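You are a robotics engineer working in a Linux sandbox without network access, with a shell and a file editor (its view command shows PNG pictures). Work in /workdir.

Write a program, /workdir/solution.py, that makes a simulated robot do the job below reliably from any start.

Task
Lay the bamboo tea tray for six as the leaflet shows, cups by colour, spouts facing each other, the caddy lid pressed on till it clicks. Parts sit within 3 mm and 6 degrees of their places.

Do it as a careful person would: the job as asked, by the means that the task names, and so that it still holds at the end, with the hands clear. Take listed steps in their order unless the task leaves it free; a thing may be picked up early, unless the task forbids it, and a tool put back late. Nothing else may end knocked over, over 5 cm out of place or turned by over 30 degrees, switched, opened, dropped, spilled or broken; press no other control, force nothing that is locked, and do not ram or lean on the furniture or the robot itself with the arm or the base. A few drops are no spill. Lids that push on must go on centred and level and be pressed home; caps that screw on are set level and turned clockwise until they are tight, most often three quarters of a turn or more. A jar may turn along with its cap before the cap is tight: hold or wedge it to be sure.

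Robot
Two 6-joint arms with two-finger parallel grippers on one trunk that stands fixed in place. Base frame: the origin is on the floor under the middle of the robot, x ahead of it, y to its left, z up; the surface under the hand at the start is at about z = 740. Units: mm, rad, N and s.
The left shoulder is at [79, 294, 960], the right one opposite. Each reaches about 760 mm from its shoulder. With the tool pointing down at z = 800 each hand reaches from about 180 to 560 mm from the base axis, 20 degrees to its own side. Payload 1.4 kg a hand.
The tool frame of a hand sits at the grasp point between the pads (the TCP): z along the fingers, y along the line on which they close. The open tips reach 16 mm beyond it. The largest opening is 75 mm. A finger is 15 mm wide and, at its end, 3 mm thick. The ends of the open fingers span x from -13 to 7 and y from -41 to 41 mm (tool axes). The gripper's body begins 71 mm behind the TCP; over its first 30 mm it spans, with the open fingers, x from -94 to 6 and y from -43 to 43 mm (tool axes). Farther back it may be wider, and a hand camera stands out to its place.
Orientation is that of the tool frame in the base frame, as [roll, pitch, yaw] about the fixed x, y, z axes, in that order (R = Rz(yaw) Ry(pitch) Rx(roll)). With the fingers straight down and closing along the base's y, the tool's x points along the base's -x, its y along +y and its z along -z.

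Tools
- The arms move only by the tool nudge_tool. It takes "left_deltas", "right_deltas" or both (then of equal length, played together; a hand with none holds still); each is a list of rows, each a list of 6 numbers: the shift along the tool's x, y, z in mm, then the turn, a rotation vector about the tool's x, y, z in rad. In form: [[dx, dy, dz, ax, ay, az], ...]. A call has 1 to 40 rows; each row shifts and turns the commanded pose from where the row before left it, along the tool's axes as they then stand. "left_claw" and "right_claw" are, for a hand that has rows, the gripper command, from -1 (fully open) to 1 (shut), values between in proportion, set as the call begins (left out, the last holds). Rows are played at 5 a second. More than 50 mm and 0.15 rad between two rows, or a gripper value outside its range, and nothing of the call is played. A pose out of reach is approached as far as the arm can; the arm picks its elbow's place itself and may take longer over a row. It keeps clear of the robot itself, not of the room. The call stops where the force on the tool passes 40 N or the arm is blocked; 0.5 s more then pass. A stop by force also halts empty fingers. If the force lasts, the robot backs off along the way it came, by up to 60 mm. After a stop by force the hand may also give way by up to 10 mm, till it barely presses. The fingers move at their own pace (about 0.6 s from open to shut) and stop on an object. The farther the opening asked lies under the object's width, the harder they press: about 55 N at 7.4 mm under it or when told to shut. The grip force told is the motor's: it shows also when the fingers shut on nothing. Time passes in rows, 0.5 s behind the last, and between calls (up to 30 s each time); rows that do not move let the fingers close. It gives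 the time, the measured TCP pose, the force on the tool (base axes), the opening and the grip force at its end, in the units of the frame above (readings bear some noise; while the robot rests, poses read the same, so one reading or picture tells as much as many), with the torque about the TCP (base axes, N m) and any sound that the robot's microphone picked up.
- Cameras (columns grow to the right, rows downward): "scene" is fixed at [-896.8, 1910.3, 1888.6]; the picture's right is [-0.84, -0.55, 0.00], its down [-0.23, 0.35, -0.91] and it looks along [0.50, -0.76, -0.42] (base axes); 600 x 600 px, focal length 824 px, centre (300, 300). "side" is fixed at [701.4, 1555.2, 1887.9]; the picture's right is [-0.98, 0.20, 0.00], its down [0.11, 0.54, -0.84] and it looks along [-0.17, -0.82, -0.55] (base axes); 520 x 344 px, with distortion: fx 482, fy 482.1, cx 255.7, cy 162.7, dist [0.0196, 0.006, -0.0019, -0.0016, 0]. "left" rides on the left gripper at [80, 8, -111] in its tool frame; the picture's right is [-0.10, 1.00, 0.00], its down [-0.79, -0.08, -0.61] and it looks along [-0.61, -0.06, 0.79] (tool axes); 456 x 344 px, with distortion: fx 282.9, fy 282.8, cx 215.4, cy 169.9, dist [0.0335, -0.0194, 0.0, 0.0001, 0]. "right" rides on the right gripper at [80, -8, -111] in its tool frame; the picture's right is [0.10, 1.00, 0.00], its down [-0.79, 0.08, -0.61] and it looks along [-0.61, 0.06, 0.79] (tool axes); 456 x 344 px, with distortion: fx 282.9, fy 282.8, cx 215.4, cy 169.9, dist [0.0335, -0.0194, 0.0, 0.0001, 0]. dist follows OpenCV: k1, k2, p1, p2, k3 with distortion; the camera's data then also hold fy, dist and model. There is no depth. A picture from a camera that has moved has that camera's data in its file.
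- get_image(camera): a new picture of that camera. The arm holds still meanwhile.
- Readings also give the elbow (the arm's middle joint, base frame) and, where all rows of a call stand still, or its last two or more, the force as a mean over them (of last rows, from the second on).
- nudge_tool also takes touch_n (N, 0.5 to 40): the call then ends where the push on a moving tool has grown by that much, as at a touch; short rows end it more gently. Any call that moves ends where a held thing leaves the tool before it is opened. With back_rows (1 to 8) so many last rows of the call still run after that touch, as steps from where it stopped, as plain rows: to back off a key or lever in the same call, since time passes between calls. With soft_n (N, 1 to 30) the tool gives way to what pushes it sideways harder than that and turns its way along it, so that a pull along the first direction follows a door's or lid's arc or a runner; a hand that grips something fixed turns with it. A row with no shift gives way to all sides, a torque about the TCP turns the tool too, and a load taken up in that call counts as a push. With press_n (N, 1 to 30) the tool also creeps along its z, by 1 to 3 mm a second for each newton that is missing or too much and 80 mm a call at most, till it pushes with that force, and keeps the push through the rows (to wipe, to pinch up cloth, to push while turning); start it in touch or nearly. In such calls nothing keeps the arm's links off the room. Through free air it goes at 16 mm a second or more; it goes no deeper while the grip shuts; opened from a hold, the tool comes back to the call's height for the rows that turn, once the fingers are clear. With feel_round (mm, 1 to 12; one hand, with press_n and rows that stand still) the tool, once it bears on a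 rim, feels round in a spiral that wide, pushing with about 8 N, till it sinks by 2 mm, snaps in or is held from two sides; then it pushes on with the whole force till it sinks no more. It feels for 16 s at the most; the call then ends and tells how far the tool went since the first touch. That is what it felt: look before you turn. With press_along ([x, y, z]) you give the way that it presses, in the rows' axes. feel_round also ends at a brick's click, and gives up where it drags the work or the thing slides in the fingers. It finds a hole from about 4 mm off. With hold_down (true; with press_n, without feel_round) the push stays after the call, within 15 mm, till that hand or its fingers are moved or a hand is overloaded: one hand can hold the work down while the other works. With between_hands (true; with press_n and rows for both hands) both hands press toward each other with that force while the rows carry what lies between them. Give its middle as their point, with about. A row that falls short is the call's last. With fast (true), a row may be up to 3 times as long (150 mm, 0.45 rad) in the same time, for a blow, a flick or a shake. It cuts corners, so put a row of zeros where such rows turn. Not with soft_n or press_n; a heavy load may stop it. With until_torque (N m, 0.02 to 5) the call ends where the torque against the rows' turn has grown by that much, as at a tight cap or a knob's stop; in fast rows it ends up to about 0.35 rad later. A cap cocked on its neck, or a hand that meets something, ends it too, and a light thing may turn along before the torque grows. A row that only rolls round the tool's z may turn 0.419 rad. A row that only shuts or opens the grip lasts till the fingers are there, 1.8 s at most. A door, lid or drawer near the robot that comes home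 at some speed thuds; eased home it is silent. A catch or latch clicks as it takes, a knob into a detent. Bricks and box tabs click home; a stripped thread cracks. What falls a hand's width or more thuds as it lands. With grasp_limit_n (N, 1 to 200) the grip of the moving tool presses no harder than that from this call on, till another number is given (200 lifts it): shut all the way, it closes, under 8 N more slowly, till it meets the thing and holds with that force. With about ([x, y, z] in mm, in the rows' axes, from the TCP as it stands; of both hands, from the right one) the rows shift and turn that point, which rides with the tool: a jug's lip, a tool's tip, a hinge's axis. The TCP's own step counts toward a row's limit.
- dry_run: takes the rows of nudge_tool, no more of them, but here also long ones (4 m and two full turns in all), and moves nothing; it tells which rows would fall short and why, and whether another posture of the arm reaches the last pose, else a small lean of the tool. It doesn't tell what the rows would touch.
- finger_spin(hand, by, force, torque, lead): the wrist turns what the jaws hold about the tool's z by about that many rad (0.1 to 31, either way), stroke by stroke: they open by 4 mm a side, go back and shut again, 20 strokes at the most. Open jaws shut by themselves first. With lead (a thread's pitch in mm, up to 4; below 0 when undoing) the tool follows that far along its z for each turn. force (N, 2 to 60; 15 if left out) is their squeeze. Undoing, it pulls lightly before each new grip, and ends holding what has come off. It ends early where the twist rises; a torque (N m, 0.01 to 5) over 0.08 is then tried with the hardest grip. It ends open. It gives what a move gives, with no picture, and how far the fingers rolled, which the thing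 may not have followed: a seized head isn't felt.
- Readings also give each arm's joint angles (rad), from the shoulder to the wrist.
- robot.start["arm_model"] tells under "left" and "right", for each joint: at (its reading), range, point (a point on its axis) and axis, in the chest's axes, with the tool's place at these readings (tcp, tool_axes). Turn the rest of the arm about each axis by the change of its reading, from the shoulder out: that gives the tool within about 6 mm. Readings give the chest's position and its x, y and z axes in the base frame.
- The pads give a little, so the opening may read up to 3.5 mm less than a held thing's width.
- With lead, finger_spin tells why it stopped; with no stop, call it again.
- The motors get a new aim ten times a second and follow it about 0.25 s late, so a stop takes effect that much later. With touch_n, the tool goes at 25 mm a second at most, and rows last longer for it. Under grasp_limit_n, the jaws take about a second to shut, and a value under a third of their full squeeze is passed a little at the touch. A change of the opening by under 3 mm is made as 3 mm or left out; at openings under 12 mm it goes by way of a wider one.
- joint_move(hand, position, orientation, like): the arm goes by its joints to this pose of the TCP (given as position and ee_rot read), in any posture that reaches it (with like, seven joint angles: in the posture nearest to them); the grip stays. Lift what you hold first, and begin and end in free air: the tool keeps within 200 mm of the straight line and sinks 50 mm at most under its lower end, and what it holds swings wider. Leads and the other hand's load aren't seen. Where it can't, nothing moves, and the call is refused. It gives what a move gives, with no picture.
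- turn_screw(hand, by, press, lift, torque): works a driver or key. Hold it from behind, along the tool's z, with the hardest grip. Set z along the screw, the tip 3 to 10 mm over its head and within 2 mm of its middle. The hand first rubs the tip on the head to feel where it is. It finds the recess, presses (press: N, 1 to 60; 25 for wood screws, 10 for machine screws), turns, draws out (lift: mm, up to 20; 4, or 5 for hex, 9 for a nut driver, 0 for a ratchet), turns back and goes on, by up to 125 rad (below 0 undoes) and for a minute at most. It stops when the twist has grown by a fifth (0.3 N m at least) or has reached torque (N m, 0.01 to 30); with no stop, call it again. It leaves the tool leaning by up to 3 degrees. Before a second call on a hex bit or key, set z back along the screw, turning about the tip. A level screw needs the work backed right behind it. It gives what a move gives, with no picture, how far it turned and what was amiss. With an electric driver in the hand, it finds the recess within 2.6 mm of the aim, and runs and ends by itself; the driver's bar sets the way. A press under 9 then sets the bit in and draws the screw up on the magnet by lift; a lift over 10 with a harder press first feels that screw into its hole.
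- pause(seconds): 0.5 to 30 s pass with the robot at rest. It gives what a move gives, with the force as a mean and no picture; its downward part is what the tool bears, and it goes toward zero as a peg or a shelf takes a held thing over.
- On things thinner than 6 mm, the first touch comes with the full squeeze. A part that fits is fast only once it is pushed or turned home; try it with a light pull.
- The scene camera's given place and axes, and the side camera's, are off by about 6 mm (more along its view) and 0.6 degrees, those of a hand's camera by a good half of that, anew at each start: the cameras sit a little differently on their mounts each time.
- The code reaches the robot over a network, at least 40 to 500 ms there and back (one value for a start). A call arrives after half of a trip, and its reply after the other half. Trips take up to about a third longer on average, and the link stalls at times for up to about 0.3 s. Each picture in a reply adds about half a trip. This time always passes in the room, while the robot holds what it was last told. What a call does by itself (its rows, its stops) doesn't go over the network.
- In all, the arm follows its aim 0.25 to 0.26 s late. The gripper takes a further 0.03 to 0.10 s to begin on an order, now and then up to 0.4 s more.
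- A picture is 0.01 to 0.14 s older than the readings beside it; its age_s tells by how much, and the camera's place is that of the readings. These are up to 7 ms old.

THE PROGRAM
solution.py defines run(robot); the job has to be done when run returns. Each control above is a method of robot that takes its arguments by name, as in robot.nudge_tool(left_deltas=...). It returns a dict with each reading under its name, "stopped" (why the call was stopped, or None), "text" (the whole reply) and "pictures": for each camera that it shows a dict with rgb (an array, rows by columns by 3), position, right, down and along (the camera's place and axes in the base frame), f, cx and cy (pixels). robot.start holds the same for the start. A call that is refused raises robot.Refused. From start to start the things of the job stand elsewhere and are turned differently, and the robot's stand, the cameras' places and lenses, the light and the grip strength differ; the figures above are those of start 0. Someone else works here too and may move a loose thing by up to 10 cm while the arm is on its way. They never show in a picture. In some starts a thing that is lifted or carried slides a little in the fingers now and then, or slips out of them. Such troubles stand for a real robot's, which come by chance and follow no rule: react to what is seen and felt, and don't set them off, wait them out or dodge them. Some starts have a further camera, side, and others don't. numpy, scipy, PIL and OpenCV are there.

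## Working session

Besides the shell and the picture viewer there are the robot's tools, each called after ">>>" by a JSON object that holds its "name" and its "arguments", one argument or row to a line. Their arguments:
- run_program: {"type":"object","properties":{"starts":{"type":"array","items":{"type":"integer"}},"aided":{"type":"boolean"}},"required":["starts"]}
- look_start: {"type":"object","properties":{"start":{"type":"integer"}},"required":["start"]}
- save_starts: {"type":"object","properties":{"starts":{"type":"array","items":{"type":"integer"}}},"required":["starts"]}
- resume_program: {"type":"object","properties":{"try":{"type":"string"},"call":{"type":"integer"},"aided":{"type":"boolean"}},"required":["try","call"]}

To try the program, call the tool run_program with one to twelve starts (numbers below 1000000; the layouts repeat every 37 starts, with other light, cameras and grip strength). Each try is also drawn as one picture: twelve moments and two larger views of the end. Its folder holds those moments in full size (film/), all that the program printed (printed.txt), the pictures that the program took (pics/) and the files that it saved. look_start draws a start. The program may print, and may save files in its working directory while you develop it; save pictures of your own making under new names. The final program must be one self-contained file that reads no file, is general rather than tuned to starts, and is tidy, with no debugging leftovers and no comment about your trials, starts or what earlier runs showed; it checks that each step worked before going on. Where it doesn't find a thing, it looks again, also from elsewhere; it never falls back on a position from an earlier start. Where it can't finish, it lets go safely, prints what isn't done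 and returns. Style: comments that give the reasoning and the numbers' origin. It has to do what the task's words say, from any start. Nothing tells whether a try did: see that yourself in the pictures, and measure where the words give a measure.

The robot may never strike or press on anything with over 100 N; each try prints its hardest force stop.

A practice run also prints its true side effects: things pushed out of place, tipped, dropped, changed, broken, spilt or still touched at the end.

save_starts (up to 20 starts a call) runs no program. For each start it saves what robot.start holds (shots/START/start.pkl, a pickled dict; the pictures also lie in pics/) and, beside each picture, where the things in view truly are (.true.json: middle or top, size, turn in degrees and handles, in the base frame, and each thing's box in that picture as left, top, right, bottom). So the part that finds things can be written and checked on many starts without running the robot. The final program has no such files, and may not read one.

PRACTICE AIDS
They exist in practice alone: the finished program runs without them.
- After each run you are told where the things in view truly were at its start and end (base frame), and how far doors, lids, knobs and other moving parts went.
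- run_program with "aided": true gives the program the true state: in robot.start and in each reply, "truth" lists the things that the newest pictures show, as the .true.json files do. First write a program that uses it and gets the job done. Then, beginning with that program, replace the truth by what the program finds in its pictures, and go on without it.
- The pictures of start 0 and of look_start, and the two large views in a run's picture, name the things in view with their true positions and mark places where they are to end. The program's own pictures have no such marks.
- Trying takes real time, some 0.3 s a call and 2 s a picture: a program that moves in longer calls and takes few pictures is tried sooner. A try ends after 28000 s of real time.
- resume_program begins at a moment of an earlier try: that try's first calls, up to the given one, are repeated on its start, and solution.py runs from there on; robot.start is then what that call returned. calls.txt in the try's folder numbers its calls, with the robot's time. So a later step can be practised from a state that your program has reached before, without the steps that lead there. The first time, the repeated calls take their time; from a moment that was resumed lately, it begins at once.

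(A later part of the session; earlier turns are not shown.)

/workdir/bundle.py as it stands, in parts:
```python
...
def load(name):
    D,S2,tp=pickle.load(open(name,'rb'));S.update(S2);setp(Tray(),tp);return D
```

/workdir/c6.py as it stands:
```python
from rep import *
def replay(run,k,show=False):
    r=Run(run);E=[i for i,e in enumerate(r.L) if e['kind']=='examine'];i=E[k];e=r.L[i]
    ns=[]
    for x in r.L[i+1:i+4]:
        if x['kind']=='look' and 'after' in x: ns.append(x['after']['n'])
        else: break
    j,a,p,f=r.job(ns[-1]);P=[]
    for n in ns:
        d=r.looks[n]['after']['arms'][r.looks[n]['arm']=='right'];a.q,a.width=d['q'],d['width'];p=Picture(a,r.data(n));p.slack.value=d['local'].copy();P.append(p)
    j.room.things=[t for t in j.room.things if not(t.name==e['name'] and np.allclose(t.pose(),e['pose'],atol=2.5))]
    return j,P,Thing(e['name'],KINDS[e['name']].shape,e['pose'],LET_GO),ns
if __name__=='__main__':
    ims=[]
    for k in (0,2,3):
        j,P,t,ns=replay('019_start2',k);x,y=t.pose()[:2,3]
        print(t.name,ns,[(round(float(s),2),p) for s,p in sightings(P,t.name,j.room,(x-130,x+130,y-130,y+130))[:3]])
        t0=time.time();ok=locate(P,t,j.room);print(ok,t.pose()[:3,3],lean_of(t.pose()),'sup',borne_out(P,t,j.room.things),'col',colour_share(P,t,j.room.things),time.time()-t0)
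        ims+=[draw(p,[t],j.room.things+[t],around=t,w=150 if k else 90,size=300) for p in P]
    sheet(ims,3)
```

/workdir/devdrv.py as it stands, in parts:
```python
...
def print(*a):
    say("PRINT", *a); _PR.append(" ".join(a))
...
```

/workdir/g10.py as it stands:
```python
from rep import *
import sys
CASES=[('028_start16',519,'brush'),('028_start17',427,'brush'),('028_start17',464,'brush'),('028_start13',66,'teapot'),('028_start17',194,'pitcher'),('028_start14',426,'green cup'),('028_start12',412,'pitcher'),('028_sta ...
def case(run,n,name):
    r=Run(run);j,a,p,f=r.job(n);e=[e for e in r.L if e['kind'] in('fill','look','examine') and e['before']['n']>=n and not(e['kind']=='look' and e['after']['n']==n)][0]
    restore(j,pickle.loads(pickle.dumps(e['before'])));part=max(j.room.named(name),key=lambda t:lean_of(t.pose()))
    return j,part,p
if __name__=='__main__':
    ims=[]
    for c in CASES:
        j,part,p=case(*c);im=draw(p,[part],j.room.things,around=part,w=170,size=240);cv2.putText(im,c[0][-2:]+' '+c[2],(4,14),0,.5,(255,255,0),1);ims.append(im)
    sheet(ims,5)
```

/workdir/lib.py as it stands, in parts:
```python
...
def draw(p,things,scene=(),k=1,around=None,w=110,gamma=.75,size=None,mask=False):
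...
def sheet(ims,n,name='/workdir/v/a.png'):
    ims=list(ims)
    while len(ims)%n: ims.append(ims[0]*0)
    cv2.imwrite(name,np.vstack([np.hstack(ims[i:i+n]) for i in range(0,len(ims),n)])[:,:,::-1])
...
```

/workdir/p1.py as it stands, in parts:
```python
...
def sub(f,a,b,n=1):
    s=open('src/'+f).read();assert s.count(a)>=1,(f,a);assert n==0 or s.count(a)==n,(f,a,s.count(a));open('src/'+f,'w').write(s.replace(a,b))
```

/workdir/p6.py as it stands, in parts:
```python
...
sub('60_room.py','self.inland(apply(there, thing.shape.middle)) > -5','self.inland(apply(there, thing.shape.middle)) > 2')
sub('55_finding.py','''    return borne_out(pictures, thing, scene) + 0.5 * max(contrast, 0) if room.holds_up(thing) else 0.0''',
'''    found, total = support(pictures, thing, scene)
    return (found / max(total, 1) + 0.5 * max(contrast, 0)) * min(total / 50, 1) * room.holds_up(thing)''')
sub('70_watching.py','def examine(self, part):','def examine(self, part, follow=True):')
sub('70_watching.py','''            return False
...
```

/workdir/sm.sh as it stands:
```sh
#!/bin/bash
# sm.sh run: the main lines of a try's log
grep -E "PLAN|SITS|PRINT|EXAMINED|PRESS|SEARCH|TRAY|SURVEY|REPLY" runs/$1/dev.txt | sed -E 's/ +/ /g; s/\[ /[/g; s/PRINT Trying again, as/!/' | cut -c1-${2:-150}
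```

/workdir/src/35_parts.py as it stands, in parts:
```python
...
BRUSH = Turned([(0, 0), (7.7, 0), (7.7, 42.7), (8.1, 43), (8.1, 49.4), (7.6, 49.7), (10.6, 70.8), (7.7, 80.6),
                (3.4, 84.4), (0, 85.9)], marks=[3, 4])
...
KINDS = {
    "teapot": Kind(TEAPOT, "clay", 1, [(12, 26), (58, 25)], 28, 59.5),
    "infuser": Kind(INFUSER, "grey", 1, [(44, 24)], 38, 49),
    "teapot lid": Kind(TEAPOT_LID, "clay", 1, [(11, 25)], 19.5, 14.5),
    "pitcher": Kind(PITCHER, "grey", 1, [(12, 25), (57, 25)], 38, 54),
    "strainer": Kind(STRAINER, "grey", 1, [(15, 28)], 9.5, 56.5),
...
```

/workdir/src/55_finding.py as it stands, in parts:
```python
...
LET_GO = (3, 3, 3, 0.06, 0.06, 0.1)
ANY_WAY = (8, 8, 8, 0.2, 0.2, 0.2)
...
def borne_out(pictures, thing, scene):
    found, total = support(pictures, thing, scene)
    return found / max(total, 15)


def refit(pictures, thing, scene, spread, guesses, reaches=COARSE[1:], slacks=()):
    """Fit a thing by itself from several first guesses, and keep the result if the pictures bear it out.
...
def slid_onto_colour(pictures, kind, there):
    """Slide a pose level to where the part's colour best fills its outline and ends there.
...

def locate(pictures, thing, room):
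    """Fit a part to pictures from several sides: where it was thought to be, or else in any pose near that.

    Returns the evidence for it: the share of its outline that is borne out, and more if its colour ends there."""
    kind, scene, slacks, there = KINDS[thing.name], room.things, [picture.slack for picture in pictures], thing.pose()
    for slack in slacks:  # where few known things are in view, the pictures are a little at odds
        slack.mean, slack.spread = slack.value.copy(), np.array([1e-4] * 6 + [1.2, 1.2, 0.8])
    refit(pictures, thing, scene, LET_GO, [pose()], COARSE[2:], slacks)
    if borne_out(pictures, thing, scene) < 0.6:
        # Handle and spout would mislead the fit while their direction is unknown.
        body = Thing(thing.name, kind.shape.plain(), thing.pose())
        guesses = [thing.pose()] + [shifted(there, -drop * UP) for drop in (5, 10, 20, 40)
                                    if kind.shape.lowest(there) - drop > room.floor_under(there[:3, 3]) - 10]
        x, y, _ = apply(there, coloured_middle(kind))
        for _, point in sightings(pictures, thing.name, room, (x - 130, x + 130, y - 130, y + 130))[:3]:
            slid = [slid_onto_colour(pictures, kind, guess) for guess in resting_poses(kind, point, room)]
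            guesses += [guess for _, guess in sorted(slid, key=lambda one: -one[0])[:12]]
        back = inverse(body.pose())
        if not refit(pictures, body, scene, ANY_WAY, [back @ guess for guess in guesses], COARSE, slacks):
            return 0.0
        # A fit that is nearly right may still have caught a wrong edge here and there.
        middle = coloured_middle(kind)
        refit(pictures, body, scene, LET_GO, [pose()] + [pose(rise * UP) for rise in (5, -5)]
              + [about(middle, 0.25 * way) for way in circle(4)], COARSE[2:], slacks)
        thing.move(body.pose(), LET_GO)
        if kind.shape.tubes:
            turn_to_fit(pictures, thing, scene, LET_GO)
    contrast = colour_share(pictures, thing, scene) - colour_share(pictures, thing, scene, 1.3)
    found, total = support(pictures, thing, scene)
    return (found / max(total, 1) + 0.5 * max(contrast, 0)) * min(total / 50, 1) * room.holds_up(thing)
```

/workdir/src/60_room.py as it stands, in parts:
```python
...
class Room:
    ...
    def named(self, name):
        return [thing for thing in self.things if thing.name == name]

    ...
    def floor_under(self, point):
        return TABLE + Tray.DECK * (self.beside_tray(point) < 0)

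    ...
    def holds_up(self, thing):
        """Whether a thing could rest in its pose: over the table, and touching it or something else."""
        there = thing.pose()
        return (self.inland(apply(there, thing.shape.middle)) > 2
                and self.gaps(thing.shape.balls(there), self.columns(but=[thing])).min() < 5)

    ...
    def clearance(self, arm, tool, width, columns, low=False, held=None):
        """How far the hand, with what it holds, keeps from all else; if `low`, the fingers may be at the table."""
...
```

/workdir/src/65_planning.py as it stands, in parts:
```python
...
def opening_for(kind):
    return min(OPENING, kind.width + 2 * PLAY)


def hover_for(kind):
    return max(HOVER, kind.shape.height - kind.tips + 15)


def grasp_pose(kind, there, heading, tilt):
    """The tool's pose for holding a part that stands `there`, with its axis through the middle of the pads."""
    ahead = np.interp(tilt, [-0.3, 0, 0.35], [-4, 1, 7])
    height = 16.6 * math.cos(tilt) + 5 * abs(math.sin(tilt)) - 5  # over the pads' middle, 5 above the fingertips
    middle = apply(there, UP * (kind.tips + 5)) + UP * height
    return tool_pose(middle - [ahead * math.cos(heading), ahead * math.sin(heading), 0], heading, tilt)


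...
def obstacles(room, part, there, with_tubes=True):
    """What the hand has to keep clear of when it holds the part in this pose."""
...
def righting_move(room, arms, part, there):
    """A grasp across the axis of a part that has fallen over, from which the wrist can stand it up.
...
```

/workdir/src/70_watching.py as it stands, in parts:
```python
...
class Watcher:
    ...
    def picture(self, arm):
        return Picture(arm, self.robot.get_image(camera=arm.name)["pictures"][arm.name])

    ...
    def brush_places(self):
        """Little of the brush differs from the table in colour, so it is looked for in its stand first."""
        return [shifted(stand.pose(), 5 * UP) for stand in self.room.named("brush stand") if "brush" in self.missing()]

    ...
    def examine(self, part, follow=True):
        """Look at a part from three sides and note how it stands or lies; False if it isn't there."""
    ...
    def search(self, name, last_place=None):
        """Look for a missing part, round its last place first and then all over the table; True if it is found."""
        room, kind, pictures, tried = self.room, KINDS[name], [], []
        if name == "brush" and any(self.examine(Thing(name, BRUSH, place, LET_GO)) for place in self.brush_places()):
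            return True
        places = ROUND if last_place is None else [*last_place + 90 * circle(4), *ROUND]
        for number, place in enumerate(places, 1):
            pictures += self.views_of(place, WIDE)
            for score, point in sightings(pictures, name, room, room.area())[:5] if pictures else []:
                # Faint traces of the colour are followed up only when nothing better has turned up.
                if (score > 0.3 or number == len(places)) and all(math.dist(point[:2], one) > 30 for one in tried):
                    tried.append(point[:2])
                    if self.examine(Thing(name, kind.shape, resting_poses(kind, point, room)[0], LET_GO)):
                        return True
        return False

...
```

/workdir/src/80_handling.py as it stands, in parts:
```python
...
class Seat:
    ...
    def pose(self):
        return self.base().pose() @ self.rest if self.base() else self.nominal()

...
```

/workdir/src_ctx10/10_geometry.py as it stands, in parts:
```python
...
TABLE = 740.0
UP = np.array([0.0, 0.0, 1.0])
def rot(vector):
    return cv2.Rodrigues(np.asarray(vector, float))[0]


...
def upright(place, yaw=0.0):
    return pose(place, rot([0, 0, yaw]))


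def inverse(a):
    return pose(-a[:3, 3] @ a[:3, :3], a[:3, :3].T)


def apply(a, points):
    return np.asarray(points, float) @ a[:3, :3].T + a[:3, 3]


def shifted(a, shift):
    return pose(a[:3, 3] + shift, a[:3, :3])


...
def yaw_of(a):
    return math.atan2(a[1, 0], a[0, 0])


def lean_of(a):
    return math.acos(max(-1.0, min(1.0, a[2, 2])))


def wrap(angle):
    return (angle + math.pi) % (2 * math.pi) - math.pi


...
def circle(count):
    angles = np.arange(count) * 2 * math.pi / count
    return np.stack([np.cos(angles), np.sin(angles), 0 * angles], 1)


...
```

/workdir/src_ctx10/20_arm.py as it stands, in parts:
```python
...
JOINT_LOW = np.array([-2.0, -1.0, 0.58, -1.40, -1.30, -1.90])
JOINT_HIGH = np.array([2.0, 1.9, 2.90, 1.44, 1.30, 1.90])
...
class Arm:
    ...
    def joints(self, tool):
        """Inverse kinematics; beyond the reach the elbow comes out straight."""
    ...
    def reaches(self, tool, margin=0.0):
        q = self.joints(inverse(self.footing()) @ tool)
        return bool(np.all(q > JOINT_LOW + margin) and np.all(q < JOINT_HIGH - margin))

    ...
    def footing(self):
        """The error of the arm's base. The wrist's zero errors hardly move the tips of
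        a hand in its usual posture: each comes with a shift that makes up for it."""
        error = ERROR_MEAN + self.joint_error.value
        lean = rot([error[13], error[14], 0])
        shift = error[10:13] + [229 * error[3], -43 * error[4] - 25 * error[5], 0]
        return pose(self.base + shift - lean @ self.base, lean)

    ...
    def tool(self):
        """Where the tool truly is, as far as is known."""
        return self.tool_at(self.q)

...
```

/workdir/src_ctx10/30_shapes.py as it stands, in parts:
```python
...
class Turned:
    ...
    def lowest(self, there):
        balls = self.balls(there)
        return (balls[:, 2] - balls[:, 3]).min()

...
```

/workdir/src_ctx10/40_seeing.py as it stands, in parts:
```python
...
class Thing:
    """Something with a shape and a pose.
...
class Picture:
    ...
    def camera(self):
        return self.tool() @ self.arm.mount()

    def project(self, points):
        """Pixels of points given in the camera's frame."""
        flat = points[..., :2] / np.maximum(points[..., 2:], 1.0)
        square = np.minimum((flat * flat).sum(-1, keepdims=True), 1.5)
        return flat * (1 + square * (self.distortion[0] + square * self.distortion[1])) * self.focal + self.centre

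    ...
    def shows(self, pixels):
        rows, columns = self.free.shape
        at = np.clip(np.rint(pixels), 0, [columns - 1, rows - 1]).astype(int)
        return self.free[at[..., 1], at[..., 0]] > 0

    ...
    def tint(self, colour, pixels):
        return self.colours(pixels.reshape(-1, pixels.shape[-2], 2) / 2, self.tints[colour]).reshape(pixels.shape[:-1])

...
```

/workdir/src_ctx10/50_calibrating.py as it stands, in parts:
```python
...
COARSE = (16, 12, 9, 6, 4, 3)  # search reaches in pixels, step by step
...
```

```bash
cd /workdir && cat sm2.sh seg.sh rep.py g7.py; grep -n "brush" runs/028_start14/dev.txt | cut -c1-170 | head -50
```

```text
#!/bin/bash
./sm.sh $1 125 | grep -vE "REPLY|SURVEY|SEARCH|slipped out" | sed -E 's/^ ?[0-9.]+ //; s/nominal.*hops/hops/; s/([0-9])\.[0-9]?([] ])/\1\2/g; s/DROP PRINT/DROP/; s/EXAMINED/EX/' | awk '{if($2=="EX" && $1==p && q) next; p=$1; q=($2=="EX"); print}'
#!/bin/bash
# seg.sh run from to: log lines between two call numbers
awk -v a=$2 -v b=$3 '{n=substr($2,2)+0} $2 ~ /^#/ && n>=a && n<=b' runs/$1/dev.txt | sed -E 's/^ *[0-9.]+ //; s/ +/ /g; s/\[ /[/g; s/over seat\(rad,tan,z\)/seat/' | cut -c1-${4:-150}
# development: rebuild a job's state at a logged look
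from lib import *
_src=open('/workdir/devdrv.py').read();exec(_src[_src.index('def snap(j)'):_src.index('def _wrap(')]);_T={'n':0,'t':0}
class Run:
    def __init__(s,name):
        s.dir=glob.glob(f'/workdir/runs/{name}')[0];s.L=pickle.load(open(s.dir+'/log.pkl','rb'))
        s.looks={e['after']['n']:e for e in s.L if e['kind']=='look' and 'after' in e}
        calls=[int(l.split()[0]) for l in open(s.dir+'/calls.txt') if 'get_image' in l]
        fs=sorted((f for f in glob.glob(s.dir+'/pics/*.json') if '/000_' not in f and 'true' not in f),key=lambda f:int(os.path.basename(f).split('_')[0]))
        s.files=dict(zip(calls,fs))
    def data(s,n):
        d=json.load(open(s.files[n]));d['rgb']=np.ascontiguousarray(cv2.imread(s.files[n][:-4]+'png')[:,:,::-1]);return d
    def job(s,n,when='after'):
        j=Job(FakeRobot());e=s.looks[n];restore(j,pickle.loads(pickle.dumps(e[when])));a=j.arms[e['arm']=='right']
        j.picture=lambda arm:Picture(arm,s.data(n));p=j.picture(a);p.slack.value=a.local_error.copy()
        return j,a,p,(None if e['focus'] is None else j.room.things[e['focus']])
    def show(s,n,k=1.0,**kw):
        j,a,p,f=s.job(n);im=draw(p,j.room.things,j.room.things,k=k,**kw);cv2.putText(im,str(n),(4,14),0,.5,(255,255,0),1);return im
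from c6 import *
import sys
run=sys.argv[1];r=Run(run);E=[e for e in r.L if e['kind']=='examine'];ims=[]
for k in (map(int,sys.argv[2:]) if sys.argv[2:] else range(len(E))):
    try: j,P,t,ns=replay(run,k)
    except Exception as e: print(k,'no pictures');continue
    b=t.pose()[:3,3];t0=time.time();ok=locate(P,t,j.room);S=j.room.things
    print(k,t.name,ns,b.round(),'-> ev %.2f'%ok,apply(t.pose(),t.shape.middle).round(),'lean %.0f'%np.degrees(lean_of(t.pose())),'sup %.2f'%borne_out(P,t,S),[len(p.outline(t,S)[0]) for p in P],'%.1fs'%(time.time()-t0))
    if ok>0.5 and len(ims)<18: ims+=[draw(p,[t],S+[t],around=t,w=0,size=200) for p in (P*3)[:3]]
if ims: sheet(ims,6)
364: 630.8 #319 PLAN brush [495.6 276.5 745.1]  left cost 1.3 tilt 0.40  
367: 639.5 #322   look tool[-0.1  0.   0.6] focus[0. 0. 0.] sup 25/79 tray 32/35 ['brush']
368: 639.5 #322 PRINT Trying again, as the brush is not where it was.
375: 651.0 #328 EXAMINED brush False [495.6 276.5 745.1] -> [383.1 226.9 745. ] lean 5
376: 651.0 #328 SEARCH brush [495.6 276.5 745.1]
389: 693.9 #340 EXAMINED brush False [532.8 155.3 762.1] -> [534.3 154.9 760.9] lean 89
390: 693.9 #340 EXAMINED brush False [495.3 276.  745.2] -> [534.3 154.9 760.9] lean 89
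405: 743.1 #354 EXAMINED brush True [528.1 161.1 763.4] -> [529.8 160.2 760.6] lean 84
406: 743.1 #354 EXAMINED brush True [539. 151. 740.] -> [529.8 160.2 760.6] lean 84
408: 743.1 #354 PLAN brush [529.8 160.2 760.6]  left cost inf tilt -0.80  RIGHTING
411: 763.4 #356   look tool[-2.5  1.  -0.7] focus[ 0.4 -0.4  0. ] sup 137/163 tray 70/100 ['brush stand']
412: 763.4 #356 PRINT Trying again, as the brush stand is not where it was.
419: 776.9 #362 EXAMINED brush stand True [495.4 276.1 740.2] -> [504.4 270.6 740. ] lean 0
513: 951.3 #436 PLAN brush [529.2 160.5 760.2]  left cost inf tilt -0.80  RIGHTING
526: 978.7 #446 PLAN brush [529.  160.7 760.2]  left cost inf tilt -0.80  RIGHTING
540:1010.8 #458 PRINT Not done: strainer, brush, green cup.
```

```bash
cd /workdir && cat c6.py; sed -n 28,42p src/35_parts.py; for s in 12 13 14 15 16 17; do echo == $s; python3 - <<E
import pickle
L=pickle.load(open('runs/028_start$s/log.pkl','rb'))
E=[e for e in L if e['kind']=='examine']
print([(k,e['before']['n']) for k,e in enumerate(E) if e['name']=='brush'])
E
grep "EXAMINED brush " runs/028_start$s/dev.txt | cut -c1-110; done
```

```text
from rep import *
def replay(run,k,show=False):
    r=Run(run);E=[i for i,e in enumerate(r.L) if e['kind']=='examine'];i=E[k];e=r.L[i]
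    ns=[]
    for x in r.L[i+1:i+4]:
        if x['kind']=='look' and 'after' in x: ns.append(x['after']['n'])
        else: break
    j,a,p,f=r.job(ns[-1]);P=[]
    for n in ns:
        d=r.looks[n]['after']['arms'][r.looks[n]['arm']=='right'];a.q,a.width=d['q'],d['width'];p=Picture(a,r.data(n));p.slack.value=d['local'].copy();P.append(p)
    j.room.things=[t for t in j.room.things if not(t.name==e['name'] and np.allclose(t.pose(),e['pose'],atol=2.5))]
    return j,P,Thing(e['name'],KINDS[e['name']].shape,e['pose'],LET_GO),ns
if __name__=='__main__':
    ims=[]
    for k in (0,2,3):
        j,P,t,ns=replay('019_start2',k);x,y=t.pose()[:2,3]
        print(t.name,ns,[(round(float(s),2),p) for s,p in sightings(P,t.name,j.room,(x-130,x+130,y-130,y+130))[:3]])
        t0=time.time();ok=locate(P,t,j.room);print(ok,t.pose()[:3,3],lean_of(t.pose()),'sup',borne_out(P,t,j.room.things),'col',colour_share(P,t,j.room.things),time.time()-t0)
        ims+=[draw(p,[t],j.room.things+[t],around=t,w=150 if k else 90,size=300) for p in P]
    sheet(ims,3)
STAND = Turned([(0, 0), (17, 0), (17, 7), (28, 7.2), (28, 15.15), (27.3, 16), (15.6, 16), (13.9, 14.6), (13.9, 11.2),
                (0, 11.2)], marks=[4, 7, 8])
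CUP = Turned([(0, 0), (11.6, 0), (12.4, 7.4), (17.8, 11.2), (22.5, 14), (23.5, 32.1), (25, 35.6), (23.4, 36.9),
              (22.3, 36), (21, 16), (14, 11), (0, 10)])

# Colours against the table's, as logarithms: red over green, blue over green, brightness.
# Means and spreads over pictures in different light.
COLOURS = {
    "table": ((0.0, 0.0, -0.05), (0.025, 0.04, 0.3)),
    "bamboo": ((0.08, -0.15, -0.1), (0.035, 0.07, 0.3)),
    "walnut": ((0.08, 0.06, -0.75), (0.05, 0.065, 0.25)),
    "clay": ((0.26, 0.04, -0.6), (0.07, 0.06, 0.45)),
    "grey": ((-0.14, 0.18, -0.2), (0.03, 0.05, 0.45)),
    "green": ((-0.43, -0.02, -0.5), (0.12, 0.08, 0.35)),
    "blue": ((-0.32, 0.55, -0.66), (0.14, 0.15, 0.35)),
== 12
[(19, 667), (20, 673), (21, 679)]
1385.2 #673 EXAMINED brush False [521.4  74.1 762. ] -> [603.2 212.7 745.2] lean 42
1424.3 #685 EXAMINED brush True [557.8 127.5 739.8] -> [557.3 128.3 740. ] lean 0
1424.3 #685 EXAMINED brush True [611.3 230.6 745.1] -> [557.3 128.3 740. ] lean 0
== 13
[(16, 240), (17, 246), (18, 252), (19, 261), (20, 268), (21, 276), (22, 282)]
 566.1 #246 EXAMINED brush False [512.9  97.7 740. ] -> [413.  146.5 748. ] lean 44
 603.0 #258 EXAMINED brush True [454.2 174.2 804.1] -> [368.7 160.3 774.3] lean 84
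 603.0 #258 EXAMINED brush True [509.2 294.8 745. ] -> [368.7 160.3 774.3] lean 84
 639.2 #268 EXAMINED brush False [368.7 160.3 774.3] -> [368.7 160.3 774.3] lean 84
 659.2 #274 EXAMINED brush False [509.4 295.3 745.1] -> [423.4 197.5 796.7] lean 130
 699.7 #288 EXAMINED brush True [528.1 170.  738.3] -> [527.1 170.  740. ] lean 0
 699.7 #288 EXAMINED brush True [461. 286. 740.] -> [527.1 170.  740. ] lean 0
== 14
[(9, 322), (10, 328), (11, 334), (12, 342), (13, 348)]
 651.0 #328 EXAMINED brush False [495.6 276.5 745.1] -> [383.1 226.9 745. ] lean 5
 693.9 #340 EXAMINED brush False [532.8 155.3 762.1] -> [534.3 154.9 760.9] lean 89
 693.9 #340 EXAMINED brush False [495.3 276.  745.2] -> [534.3 154.9 760.9] lean 89
 743.1 #354 EXAMINED brush True [528.1 161.1 763.4] -> [529.8 160.2 760.6] lean 84
 743.1 #354 EXAMINED brush True [539. 151. 740.] -> [529.8 160.2 760.6] lean 84
 776.9 #362 EXAMINED brush stand True [495.4 276.1 740.2] -> [504.4 270.6 740. ] lean 0
== 15
[(6, 382), (7, 388), (8, 396), (9, 402), (10, 408), (11, 414), (12, 420), (13, 426), (14, 435), (15, 442), (16, 449), (17, 458), (18, 465), (20, 510), (21, 584), (22, 600)]
 818.8 #388 EXAMINED brush False [257.7 121.5 740.1] -> [257.7 121.5 740.1] lean 1
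 838.2 #394 EXAMINED brush False [574.7 259.9 745.2] -> [574.7 259.9 745.2] lean 0
 881.6 #408 EXAMINED brush False [356.4  99.2 764.3] -> [357.   96.7 761.9] lean 90
 881.6 #408 EXAMINED brush False [437. 181. 740.] -> [357.   96.7 761.9] lean 90
 902.4 #414 EXAMINED brush False [449. 148. 740.] -> [449. 148. 740.] lean 0
 920.6 #420 EXAMINED brush False [287.  85. 762.] -> [287.  85. 762.] lean 0
 940.9 #426 EXAMINED brush False [527. 247. 740.] -> [527. 247. 740.] lean 0
 958.2 #432 EXAMINED brush False [491. 247. 740.] -> [491. 247. 740.] lean 0
 990.9 #442 EXAMINED brush False [479. 190. 740.] -> [479. 190. 740.] lean 0
1012.9 #449 EXAMINED brush False [ 308. -206.  762.] -> [ 308. -206.  762.] lean 0
1032.1 #455 EXAMINED brush False [ 296. -170.  740.] -> [ 296. -170.  740.] lean 0
1087.2 #471 EXAMINED brush True [ 297.5 -208.4  770.4] -> [ 300.2 -209.7  763. ] lean 91
1087.2 #471 EXAMINED brush True [ 251. -194.  740.] -> [ 300.2 -209.7  763. ] lean 91
1210.5 #517 EXAMINED brush True [ 300.2 -209.7  763. ] -> [ 301.9 -211.   758. ] lean 88
1347.0 #590 EXAMINED brush True [ 301.9 -211.   758. ] -> [ 301.8 -211.   757.3] lean 88
1390.5 #606 EXAMINED brush True [ 301.8 -211.   757.3] -> [ 302.8 -210.5  757.3] lean 88
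== 16
[(14, 507), (15, 513)]
1235.5 #519 EXAMINED brush True [626.6 191.7 747.3] -> [626.6 191.5 747.2] lean 87
1235.5 #519 EXAMINED brush True [596.5 140.6 740.3] -> [626.6 191.5 747.2] lean 87
== 17
[(14, 415), (15, 421), (18, 452), (19, 458)]
 978.6 #427 EXAMINED brush True [592.2 173.7 745.9] -> [591.9 173.9 746.2] lean 87
 978.6 #427 EXAMINED brush True [569.9 116.4 740.1] -> [591.9 173.9 746.2] lean 87
1087.8 #464 EXAMINED brush True [538.8 133.  749.5] -> [540.5 136.4 747.7] lean 95
1087.8 #464 EXAMINED brush True [591.9 173.9 746.2] -> [540.5 136.4 747.7] lean 95
```

```bash
cd /workdir && cat > h4.py <<'E'
from c6 import *
import sys
C=[('12',20),('12',21),('13',17),('13',18),('13',19),('13',21),('13',22),('14',9),('14',11),('14',13),('15',9),('15',18),('15',20),('16',15),('17',15),('17',18),('17',19)]
ims=[]
for s,k in C:
    try: j,P,t,ns=replay('028_start'+s,k)
    except Exception as e: print(s,k,'nopics');continue
    t0=time.time();ev=locate(P,t,j.room);S=j.room.things
    def ring(p,z,r):
        eye=apply(inverse(t.pose(p.tool())),p.camera()[:3,3]);w=circle(16);w=w[w@eye>0.6*np.hypot(*eye[:2])]
        return r*w+z*UP
    out=[]
    for col,z,r in (('gold',46,8.1),('walnut',21,7.7),('walnut',66,9),('table',66,9),('bamboo',66,9),('gold',66,9)):
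        v=[]
        for p in P:
            seen=apply(inverse(p.camera())@t.pose(p.tool()),ring(p,z,r));px=p.project(seen);px=px[p.shows(px)]
            if len(px): v.append(p.tint(col,px).mean())
        out.append('%s%d %.2f'%(col,z,np.mean(v) if v else -1))
    print(s,k,'ev %.2f'%ev,apply(t.pose(),t.shape.middle).round(),'lean %.0f'%np.degrees(lean_of(t.pose())),*out,'%.0fs'%(time.time()-t0))
    im=draw(P[0],[t],S+[t],around=t,w=150,size=200);cv2.putText(im,s+' '+str(k),(4,14),0,.5,(255,255,0),1);ims.append(im)
sheet(ims,6)
E
rm -f v/a.png; python3 h4.py
```

```text
12 20 ev 0.90 [557. 128. 783.] lean 1 gold46 1.01 walnut21 0.44 walnut66 0.10 table66 0.02 bamboo66 0.86 gold66 0.01 6s
12 21 ev 0.93 [557. 128. 782.] lean 0 gold46 0.91 walnut21 0.61 walnut66 0.09 table66 0.06 bamboo66 0.83 gold66 0.01 0s
13 17 ev 0.99 [471. 146. 776.] lean 131 gold46 0.00 walnut21 0.36 walnut66 0.01 table66 0.00 bamboo66 0.00 gold66 0.00 7s
13 18 ev 0.65 [326. 164. 779.] lean 84 gold46 0.01 walnut21 0.41 walnut66 -1.00 table66 -1.00 bamboo66 -1.00 gold66 -1.00 6s
13 19 ev 0.00 [326. 164. 779.] lean 84 gold46 0.01 walnut21 0.26 walnut66 0.29 table66 0.50 bamboo66 0.18 gold66 0.01 7s
13 21 ev 1.01 [527. 170. 781.] lean 1 gold46 0.97 walnut21 0.55 walnut66 0.40 table66 0.02 bamboo66 0.55 gold66 0.01 6s
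13 22 ev 1.03 [527. 170. 781.] lean 0 gold46 0.84 walnut21 0.65 walnut66 0.46 table66 0.12 bamboo66 0.38 gold66 0.01 0s
14 9 ev 0.60 [383. 231. 788.] lean 5 gold46 0.00 walnut21 0.94 walnut66 0.58 table66 0.40 bamboo66 0.01 gold66 0.00 8s
14 11 ev 0.62 [491. 154. 761.] lean 89 gold46 0.01 walnut21 0.52 walnut66 0.54 table66 0.01 bamboo66 0.34 gold66 0.01 8s
14 13 ev 0.72 [527. 118. 765.] lean 84 gold46 0.01 walnut21 0.44 walnut66 0.21 table66 0.00 bamboo66 0.17 gold66 0.00 7s
15 9 ev 0.62 [314.  95. 762.] lean 90 gold46 0.01 walnut21 0.42 walnut66 0.38 table66 0.24 bamboo66 0.33 gold66 0.02 9s
15 18 ev 0.67 [ 343. -208.  763.] lean 91 gold46 0.02 walnut21 0.56 walnut66 0.43 table66 0.35 bamboo66 0.16 gold66 0.01 9s
15 20 ev 0.65 [ 345. -209.  760.] lean 88 gold46 0.01 walnut21 0.49 walnut66 0.40 table66 0.37 bamboo66 0.17 gold66 0.02 10s
16 15 ev 0.89 [584. 190. 749.] lean 87 gold46 1.01 walnut21 0.85 walnut66 0.01 table66 -0.00 bamboo66 0.98 gold66 0.01 0s
17 15 ev 0.90 [589. 131. 749.] lean 87 gold46 0.96 walnut21 0.79 walnut66 0.01 table66 0.03 bamboo66 0.95 gold66 0.01 1s
17 18 ev 0.71 [548. 175. 750.] lean 90 gold46 0.00 walnut21 0.51 walnut66 0.01 table66 0.44 bamboo66 0.00 gold66 0.00 9s
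17 19 ev 0.66 [552. 178. 744.] lean 95 gold46 0.00 walnut21 0.29 walnut66 0.01 table66 0.46 bamboo66 0.01 gold66 0.00 8s
```

View /workdir/v/a.png

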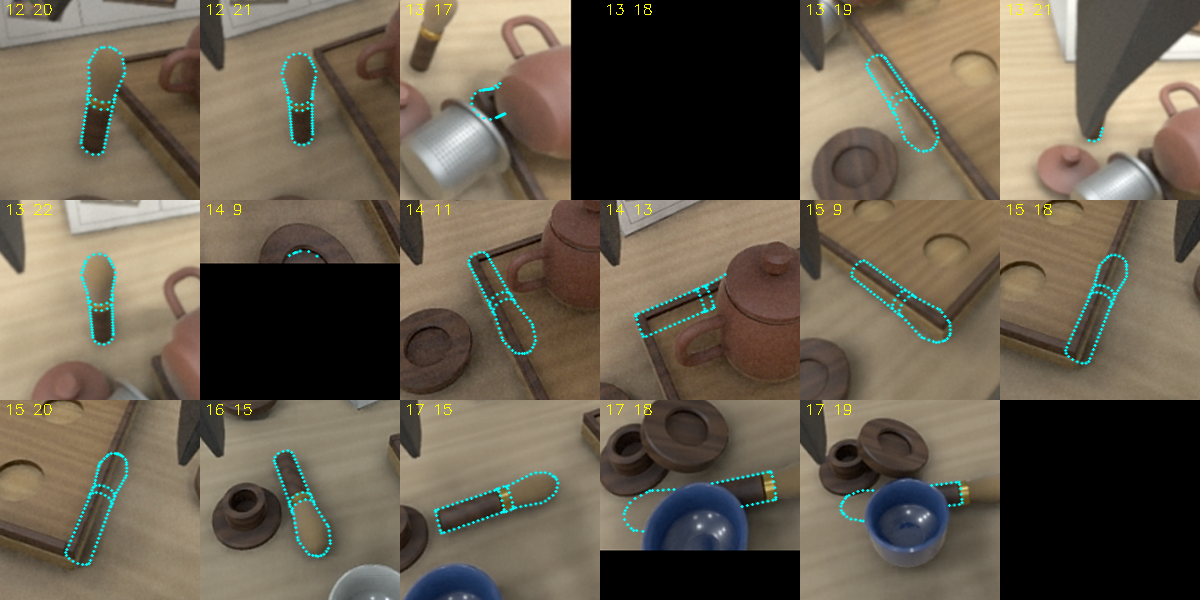

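```bash
cd /workdir && cp -r src src_ctx11 && cat > p7.py <<'E'
from p1 import sub
sub('55_finding.py','''def locate(pictures, thing, room):''','''def plausible(pictures, name, there):
    """The tray's dark rim can pass for the brush's handle, but it has no gold ferrule."""
    axis = apply(there, np.outer(np.arange(31, 53, 3), UP))  # seen from above, the ferrule hides the axis below it
    views = ((picture, picture.project(apply(inverse(picture.camera()), axis))) for picture in pictures)
    return name != "brush" or any((one.shows(pixels) * one.tint("gold", pixels)).max() > 0.5 for one, pixels in views)


def locate(pictures, thing, room):''')
sub('55_finding.py','''    if borne_out(pictures, thing, scene) < 0.6:
''','''    if borne_out(pictures, thing, scene) < 0.6 or not plausible(pictures, thing.name, thing.pose()):
''')
sub('55_finding.py','''        guesses = [thing.pose()] + [shifted(there, -drop * UP) for drop in (5, 10, 20, 40)
                                    if kind.shape.lowest(there) - drop > room.floor_under(there[:3, 3]) - 10]
''','''        guesses = [thing.pose(), slid_onto_colour(pictures, kind, there)[1]]
        guesses += [shifted(there, -drop * UP) for drop in (5, 10, 20, 40)
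                    if kind.shape.lowest(there) - drop > room.floor_under(there[:3, 3]) - 10]
''')
sub('55_finding.py','''            guesses += [guess for _, guess in sorted(slid, key=lambda one: -one[0])[:12]]
        back = inverse(body.pose())
        if not refit(pictures, body, scene, ANY_WAY, [back @ guess for guess in guesses], COARSE, slacks):
''','''            slid = [one for one in slid if plausible(pictures, thing.name, one[1])]
            guesses += [guess for _, guess in sorted(slid, key=lambda one: -one[0])[:12]]
        guesses = [inverse(body.pose()) @ guess for guess in guesses if plausible(pictures, thing.name, guess)]
        if not refit(pictures, body, scene, ANY_WAY, guesses, COARSE, slacks):
''')
sub('55_finding.py','''    return (found / max(total, 1) + 0.5 * max(contrast, 0)) * min(total / 50, 1) * room.holds_up(thing)
''','''    possible = room.holds_up(thing) and plausible(pictures, thing.name, thing.pose())
    return (found / max(total, 1) + 0.5 * max(contrast, 0)) * min(total / 50, 1) * possible
''')
sub('70_watching.py','''        if name == "brush" and any(self.examine(Thing(name, BRUSH, place, LET_GO)) for place in self.brush_places()):
            return True
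''','''        if name == "brush":
            for stand in room.named("brush stand"):  # it may have been moved along with that
                place = stand.pose()[:3, 3]
                if not self.examine(stand):
                    self.search(stand.name, place)
            if any(self.examine(Thing(name, BRUSH, place, LET_GO)) for place in self.brush_places()):
                return True
''')
E
python3 p7.py && ./build.sh && sed -i "s/out=\[\]/out=[];S0=0/; s/for col,z,r in (.*/for col,z,r in (('gold',46,8.1),):/" h4.py && rm -f v/a.png && python3 h4.py; head -20 lib.py
```

```text
2553 solution.py
12 20 ev 0.90 [557. 128. 783.] lean 1 gold46 1.01 3s
12 21 ev 0.93 [557. 128. 782.] lean 0 gold46 0.91 0s
13 17 ev 0.00 [509. 295. 788.] lean 0 gold46 0.00 2s
13 18 ev 0.00 [471. 146. 776.] lean 131 gold46 0.00 3s
13 19 ev 0.00 [326. 164. 779.] lean 84 gold46 0.01 2s
13 21 ev 1.01 [527. 170. 781.] lean 1 gold46 0.97 3s
13 22 ev 1.03 [527. 170. 781.] lean 0 gold46 0.84 0s
14 9 ev 0.00 [496. 276. 788.] lean 0 gold46 0.01 2s
14 11 ev 0.00 [490. 154. 762.] lean 90 gold46 0.01 4s
14 13 ev 0.00 [509. 274. 775.] lean 90 gold46 0.78 3s
15 9 ev 0.00 [314.  96. 763.] lean 91 gold46 0.01 2s
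15 18 ev 0.00 [ 340. -206.  772.] lean 87 gold46 0.00 2s
15 20 ev 0.00 [ 343. -208.  762.] lean 90 gold46 0.02 2s
16 15 ev 0.89 [584. 190. 749.] lean 87 gold46 1.01 0s
17 15 ev 0.90 [589. 131. 749.] lean 87 gold46 0.96 0s
17 18 ev 0.77 [540. 138. 750.] lean 88 gold46 0.82 5s
17 19 ev 0.00 [548. 175. 749.] lean 91 gold46 0.00 2s
# development: load src/*.py into one namespace, plus drawing helpers
import glob,pickle,json,time,os,sys
for _f in sorted(glob.glob('/workdir/src/*.py')): exec(compile(open(_f).read(),_f,'exec'))
np.set_printoptions(precision=2,suppress=True,linewidth=190)
class FakeRobot:
    def __init__(s): s.start=pickle.load(open('/workdir/shots/0/start.pkl','rb'))
def mkarms():
    r=FakeRobot();return {h:Arm(r,h) for h in('left','right')}
def told_q(a,d):
    u,_,vt=np.linalg.svd(np.array([d['right'],d['down'],d['along']]).T)
    return a.joints(pose(d['position'],u@vt)@inverse(a.told_mount))
def load_survey(path):
    L=pickle.load(open(path,'rb'));arms=mkarms();P=[]
    for l in L:
        a=arms[l['h']];a.width=l['w']
        if 'q' in l: a.q=l['q']-np.eye(6)[0]*(BACKLASH*np.sign(l['lead'][0]) if '/008' in path else 0)
        else: a.q=told_q(a,l['pic'])
        p=Picture(a,l['pic']);p.log=l;P.append(p)
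    return arms,P
def truth(s):
```

View /workdir/v/a.png

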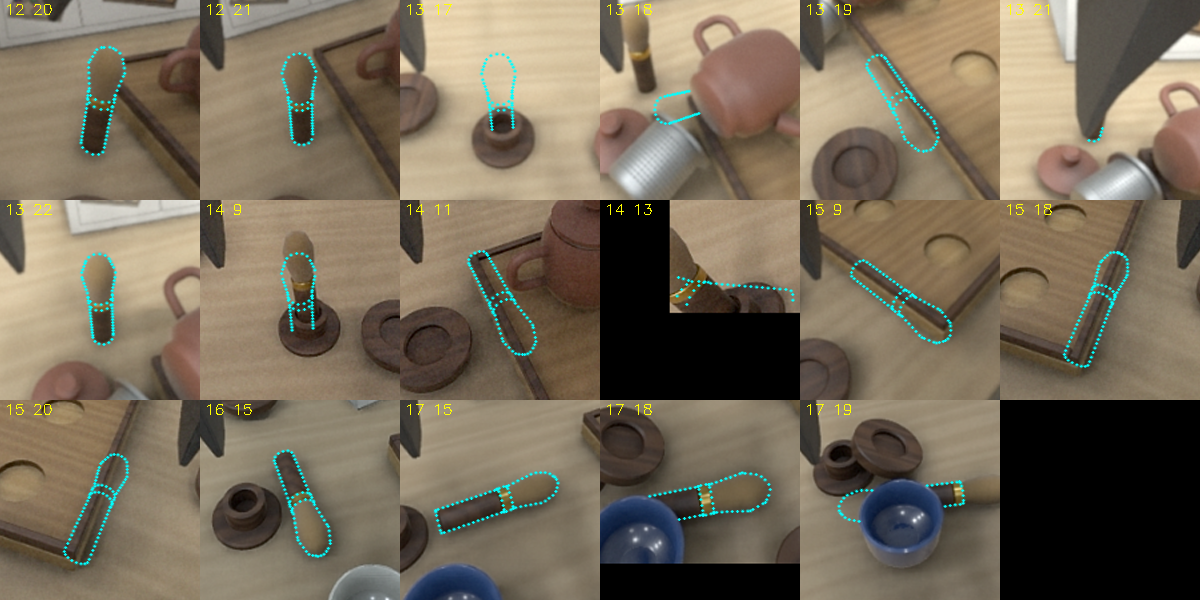

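```bash
cd /workdir && cat > h5.py <<'E'
from c6 import *
j,P,t,ns=replay('028_start14',9);st=j.room.named('brush stand')[0];j.room.things.remove(st)
print(locate(P,st,j.room),st.pose()[:3,3],lean_of(st.pose()));j.room.things.append(st)
t=Thing('brush',BRUSH,shifted(upright([*st.pose()[:2,3],TABLE]),5*UP),LET_GO);print(locate(P,t,j.room),t.pose()[:3,3],lean_of(t.pose()))
E
python3 h5.py; rm -f v/a.png; python3 g10.py
```

```text
1.3302371646570772 [504.07 270.68 741.37] 0.007813825734662643
0.8254754615316826 [501.43 270.25 745.67] 0.19723733042430266
```

View /workdir/v/a.png

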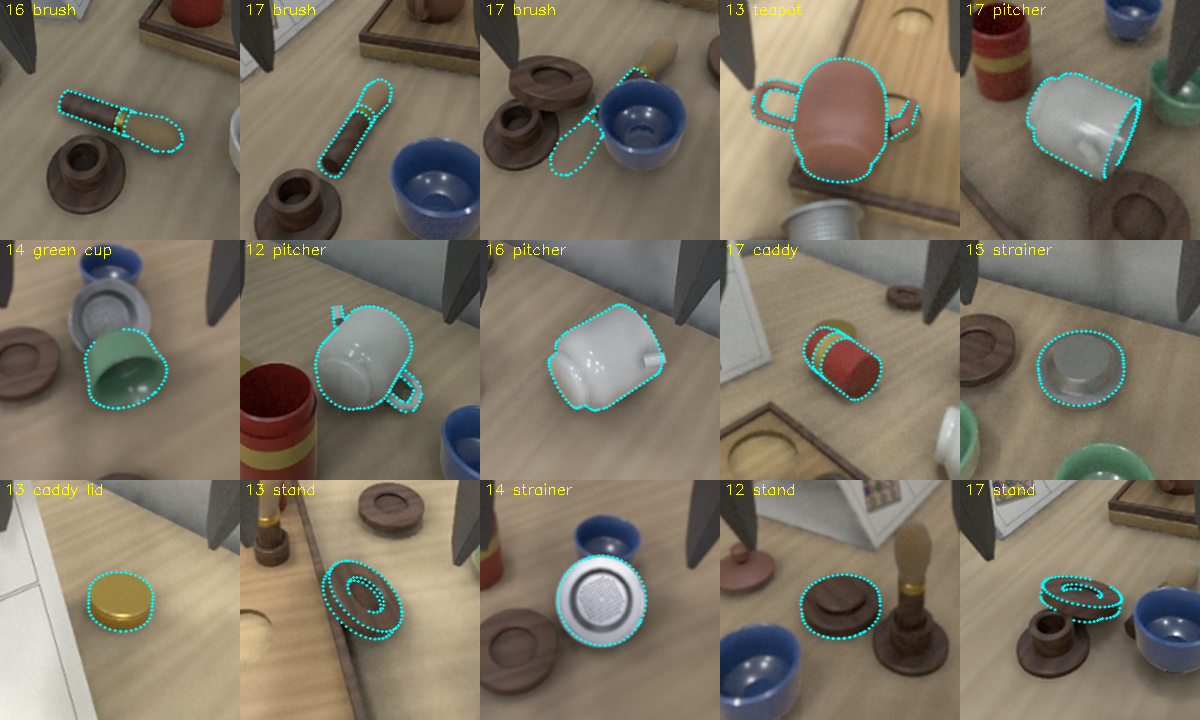

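```bash
cd /workdir && cat > h6.py <<'E'
from g10 import *
for c in CASES:
    j,part,p=case(*c);room=j.room;there=part.pose();kind=KINDS[part.name];columns=obstacles(room,part,there)
    bearing, floor = math.atan2(there[1, 2], there[0, 2]), part.shape.lowest(there)
    tipped = pose(there[:3, 3], rot([0, 0, bearing]) @ rot([0, lean_of(there), 0]))
    print(c,there[:3,3].round(),'lean %.2f bearing %.2f floor %.0f'%(lean_of(there),bearing,floor),'roll %.2f'%yaw_of(inverse(tipped)@there) if part.shape.tubes else '','cost %.1f'%righting_move(room,j.arms,part,there).cost)
    if lean_of(there)<.3: continue
    for arm in j.arms:
      for sense in (1,-1):
        s=''
        for tilt in np.arange(-0.8,1.01,0.15):
            held=wrap(tilt+sense*lean_of(there));tool=tipped@grasp_pose(kind,pose(-15*(kind.tips>30)*UP),0 if sense>0 else math.pi,held)
            tool=shifted(tool,max(0, floor + 1.5 + 16.6 * math.cos(tilt) + 5 * abs(math.sin(tilt)) - tool[2, 3])*UP)
            q=arm.joints(inverse(arm.footing())@tool);sp=np.minimum(q-JOINT_LOW,JOINT_HIGH-q)
            if sp.min()<.02: s+='  j%d '%sp.argmin()
            elif not arm.reaches(shifted(tool,hover_for(kind)*UP)): s+='  up '
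            else: s+='%4.0f '%room.clearance(arm,tool,opening_for(kind),columns,low=True)
        if any(ch.isdigit() and s[i-1]!='j' for i,ch in enumerate(s)): print('   ',arm.name[0],'%2d'%sense,s)
E
python3 h6.py
```

```text
('028_start16', 519, 'brush') [627. 192. 747.] lean 1.52 bearing -3.10 floor 739  cost inf
    l -1   j3   j3   j3   j2   j2   j2   j2   up   -3   -3   -9   -7  -16 
('028_start17', 427, 'brush') [592. 174. 746.] lean 1.51 bearing -1.64 floor 739  cost inf
('028_start17', 464, 'brush') [541. 136. 748.] lean 1.65 bearing 1.30 floor 731  cost inf
    l  1   j2   j2   j2  -15  -15  -14  -14  -13  -11   -9   up   j2   j2 
    l -1   j2   j2   j2   up   -8  -10  -13  -15  -16  -17   up   j2   j2 
    r  1   j3   j3   j2   j2   j2   j2   j2   j2   j2   j2   j2   j2  -42 
('028_start13', 66, 'teapot') [452. 148. 792.] lean 1.57 bearing -1.38 floor 762 roll -1.37 cost inf
    l  1   j3   j3   j2   j3   -5   -5   -5   -4   -4   -3   -3   -3   -3 
    r -1   j3   j3   j2   j2   j2   j2   j2   j2   j2   j2   -5   -5   -6 
('028_start17', 194, 'pitcher') [ 525. -324.  767.] lean 1.56 bearing -2.87 floor 740 roll -1.95 cost 17.4
    r -1   j3   j3   j3   j2   j2   -2   -1    0    1   -1   -2   -7   -7 
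('028_start14', 426, 'green cup') [ 418. -252.  759.] lean 1.44 bearing 2.85 floor 739  cost 4.4
    l -1   j3   j3   j2   j2   j2   j2   j2   j2   j2   j2   j2  -16   -6 
    r -1   j3   j3   -4   -1   -1   -1    1    4    7   11   13   13   -3 
('028_start12', 412, 'pitcher') [ 607. -349.  767.] lean 1.58 bearing -1.32 floor 739 roll 2.12 cost 12.8
    r  1   j3   j2   j2   j2   j2   j2   j2   j2   j2    7    7    5   -1 
    r -1  -15   -8   -5   -5   -1   j2   j2   j2   j2   j2   j3   j3   j3 
('028_start16', 160, 'pitcher') [ 490. -398.  767.] lean 1.55 bearing -1.94 floor 731 roll 0.30 cost 10.4
    r  1 -125 -110  -90  -67  -41  -13    7   18   18   18   j5   j5   j5 
    r -1  -22  -17   -2   11   18   12   -5  -20  -33  -44  -51  -70   j5 
('028_start17', 231, 'caddy') [ 606. -337.  762.] lean 1.57 bearing -0.13 floor 740  cost 11.6
    r  1   j3   j3   j3   j2   j2   j2   j2   j2   j2    2  -17  -37  -43 
('028_start15', 225, 'strainer') [ 338. -455.  762.] lean 2.99 bearing 2.54 floor 739  cost inf
    r -1   j3   j3  -68  -59  -47  -28  -18  -11   -4    5   13    7   j2 
('028_start13', 225, 'caddy lid') [ 650. -338.  754.] lean 3.14 bearing -1.92 floor 739  cost inf
('028_start13', 341, 'stand') [ 343. -163.  749.] lean 0.55 bearing -1.56 floor 740  cost 1.5
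    l  1   j3   j3   j3   j2   j2   j2   j2   j2    5   -4  -11  -19  -31 
    r  1  -24   -6    3   13   13   15   j5   j5   j5   j5   j5   j5   j5 
    r -1  -28  -20  -17  -20  -14  -16  -10   -3    5   12    1  -10   -9 
('028_start14', 237, 'strainer') [ 426. -244.  779.] lean 2.35 bearing -0.87 floor 746  cost inf
    l  1   j3   j3   j3   j2   j2   j2   j2   j2   j2   j2   j2    1  -15 
    r  1   j3   up    2    5    9   10   11   13   14   15   17    5  -16 
    r -1  -14    9   13   11   j5   j5   j5   j5   j5   j5   j5   j5   j5 
('028_start12', 79, 'stand') [668. 225. 755.] lean 3.13 bearing -2.92 floor 739  cost inf
    l -1   j3   j3   j3   j2   j2   j2   j2   j2   j2   up  -16  -15  -18 
('028_start17', 450, 'stand') [592. 175. 747.] lean 0.43 bearing -1.70 floor 740  cost inf
```

```bash
cd /workdir && for s in 12 13 14 15 16 17; do grep -E "DROP|EXAMINED .* True" runs/028_start$s/dev.txt | python3 -c "
import sys,re
L=list(sys.stdin)
for i,l in enumerate(L):
    m=re.search(r'DROP PRINT (.*?) \[(.*)\]',l)
    if m:
        n=m.group(1);e=next((x for x in L[i:] if 'EXAMINED '+n+' True' in x),'')
        print($s,n,'z%.0f'%(float(m.group(2).split()[2])-740),e.split('->')[-1].strip(),end=' | ')
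print()
"; done; grep -h "slipped out" runs/02[0-7]_*/dev.txt runs/01[7-9]_*/dev.txt | sed 's/.*as the//' | sort | uniq -c
```

```text
12 teapot z78 [555.8 137.5 740. ] lean 0 | 12 teapot lid z83 [752.3 226.7 740. ] lean 0 | 12 pitcher z87 [ 606.8 -349.3  766.9] lean 90 | 12 caddy lid z94 [ 680.9 -313.9  740. ] lean 0 | 12 brush z121 [557.3 128.3 740. ] lean 0 | 
13 teapot z78 [452.5 148.1 791.7] lean 90 | 13 caddy z49 [ 483.1 -142.6  766.6] lean 0 | 13 brush z111 [368.7 160.3 774.3] lean 84 | 13 stand z95 [ 342.9 -163.2  748.7] lean 31 | 13 green cup z121 [ 393.  -206.6  740. ] lean 0 | 
14 teapot z116 [464.2 292.5 740. ] lean 0 | 14 teapot lid z108 [585.1 229.7 740. ] lean 0 | 14 strainer z134 [ 426.3 -244.4  778.9] lean 134 | 14 caddy lid z107 [ 625.9 -261.   740. ] lean 0 | 14 stand z56 [408.3 234.1 740. ] lean 0 | 14 green cup z107 [ 418.3 -252.   759.3] lean 82 | 
15 teapot z112 [529.9 229.2 740. ] lean 0 | 15 teapot lid z78 [558.2 173.1 740. ] lean 0 | 15 strainer z109 [ 338.5 -454.9  761.8] lean 171 | 15 caddy z47 [ 536.2 -156.7  756.2] lean 0 | 15 brush z51 [ 300.2 -209.7  763. ] lean 91 | 15 stand z60 [403.8  56.6 761.2] lean 16 | 
16 pitcher z92 [ 490.4 -398.4  766.7] lean 89 | 16 caddy z59 [444. -27. 762.] lean 0 | 16 caddy lid z61 [ 639.5 -343.8  740. ] lean 0 | 16 brush z112 [626.6 191.5 747.2] lean 87 | 16 stand z131 [367.  164.8 740. ] lean 0 | 16 green cup z60 [ 432.2 -245.4  740. ] lean 0 | 
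17 infuser z116 [341.  288.5 740. ] lean 0 | 17 pitcher z92 [ 524.6 -324.2  767. ] lean 89 | 17 caddy z73 [ 606.4 -336.6  761.9] lean 90 | 17 caddy lid z129 [ 616.  -283.1  740. ] lean 0 | 17 brush z62 [591.9 173.9 746.2] lean 87 | 17 stand z91 [592.1 175.5 747.4] lean 25 | 
      1  infuser slipped out of the fingers.
      1  pitcher slipped out of the fingers.
```

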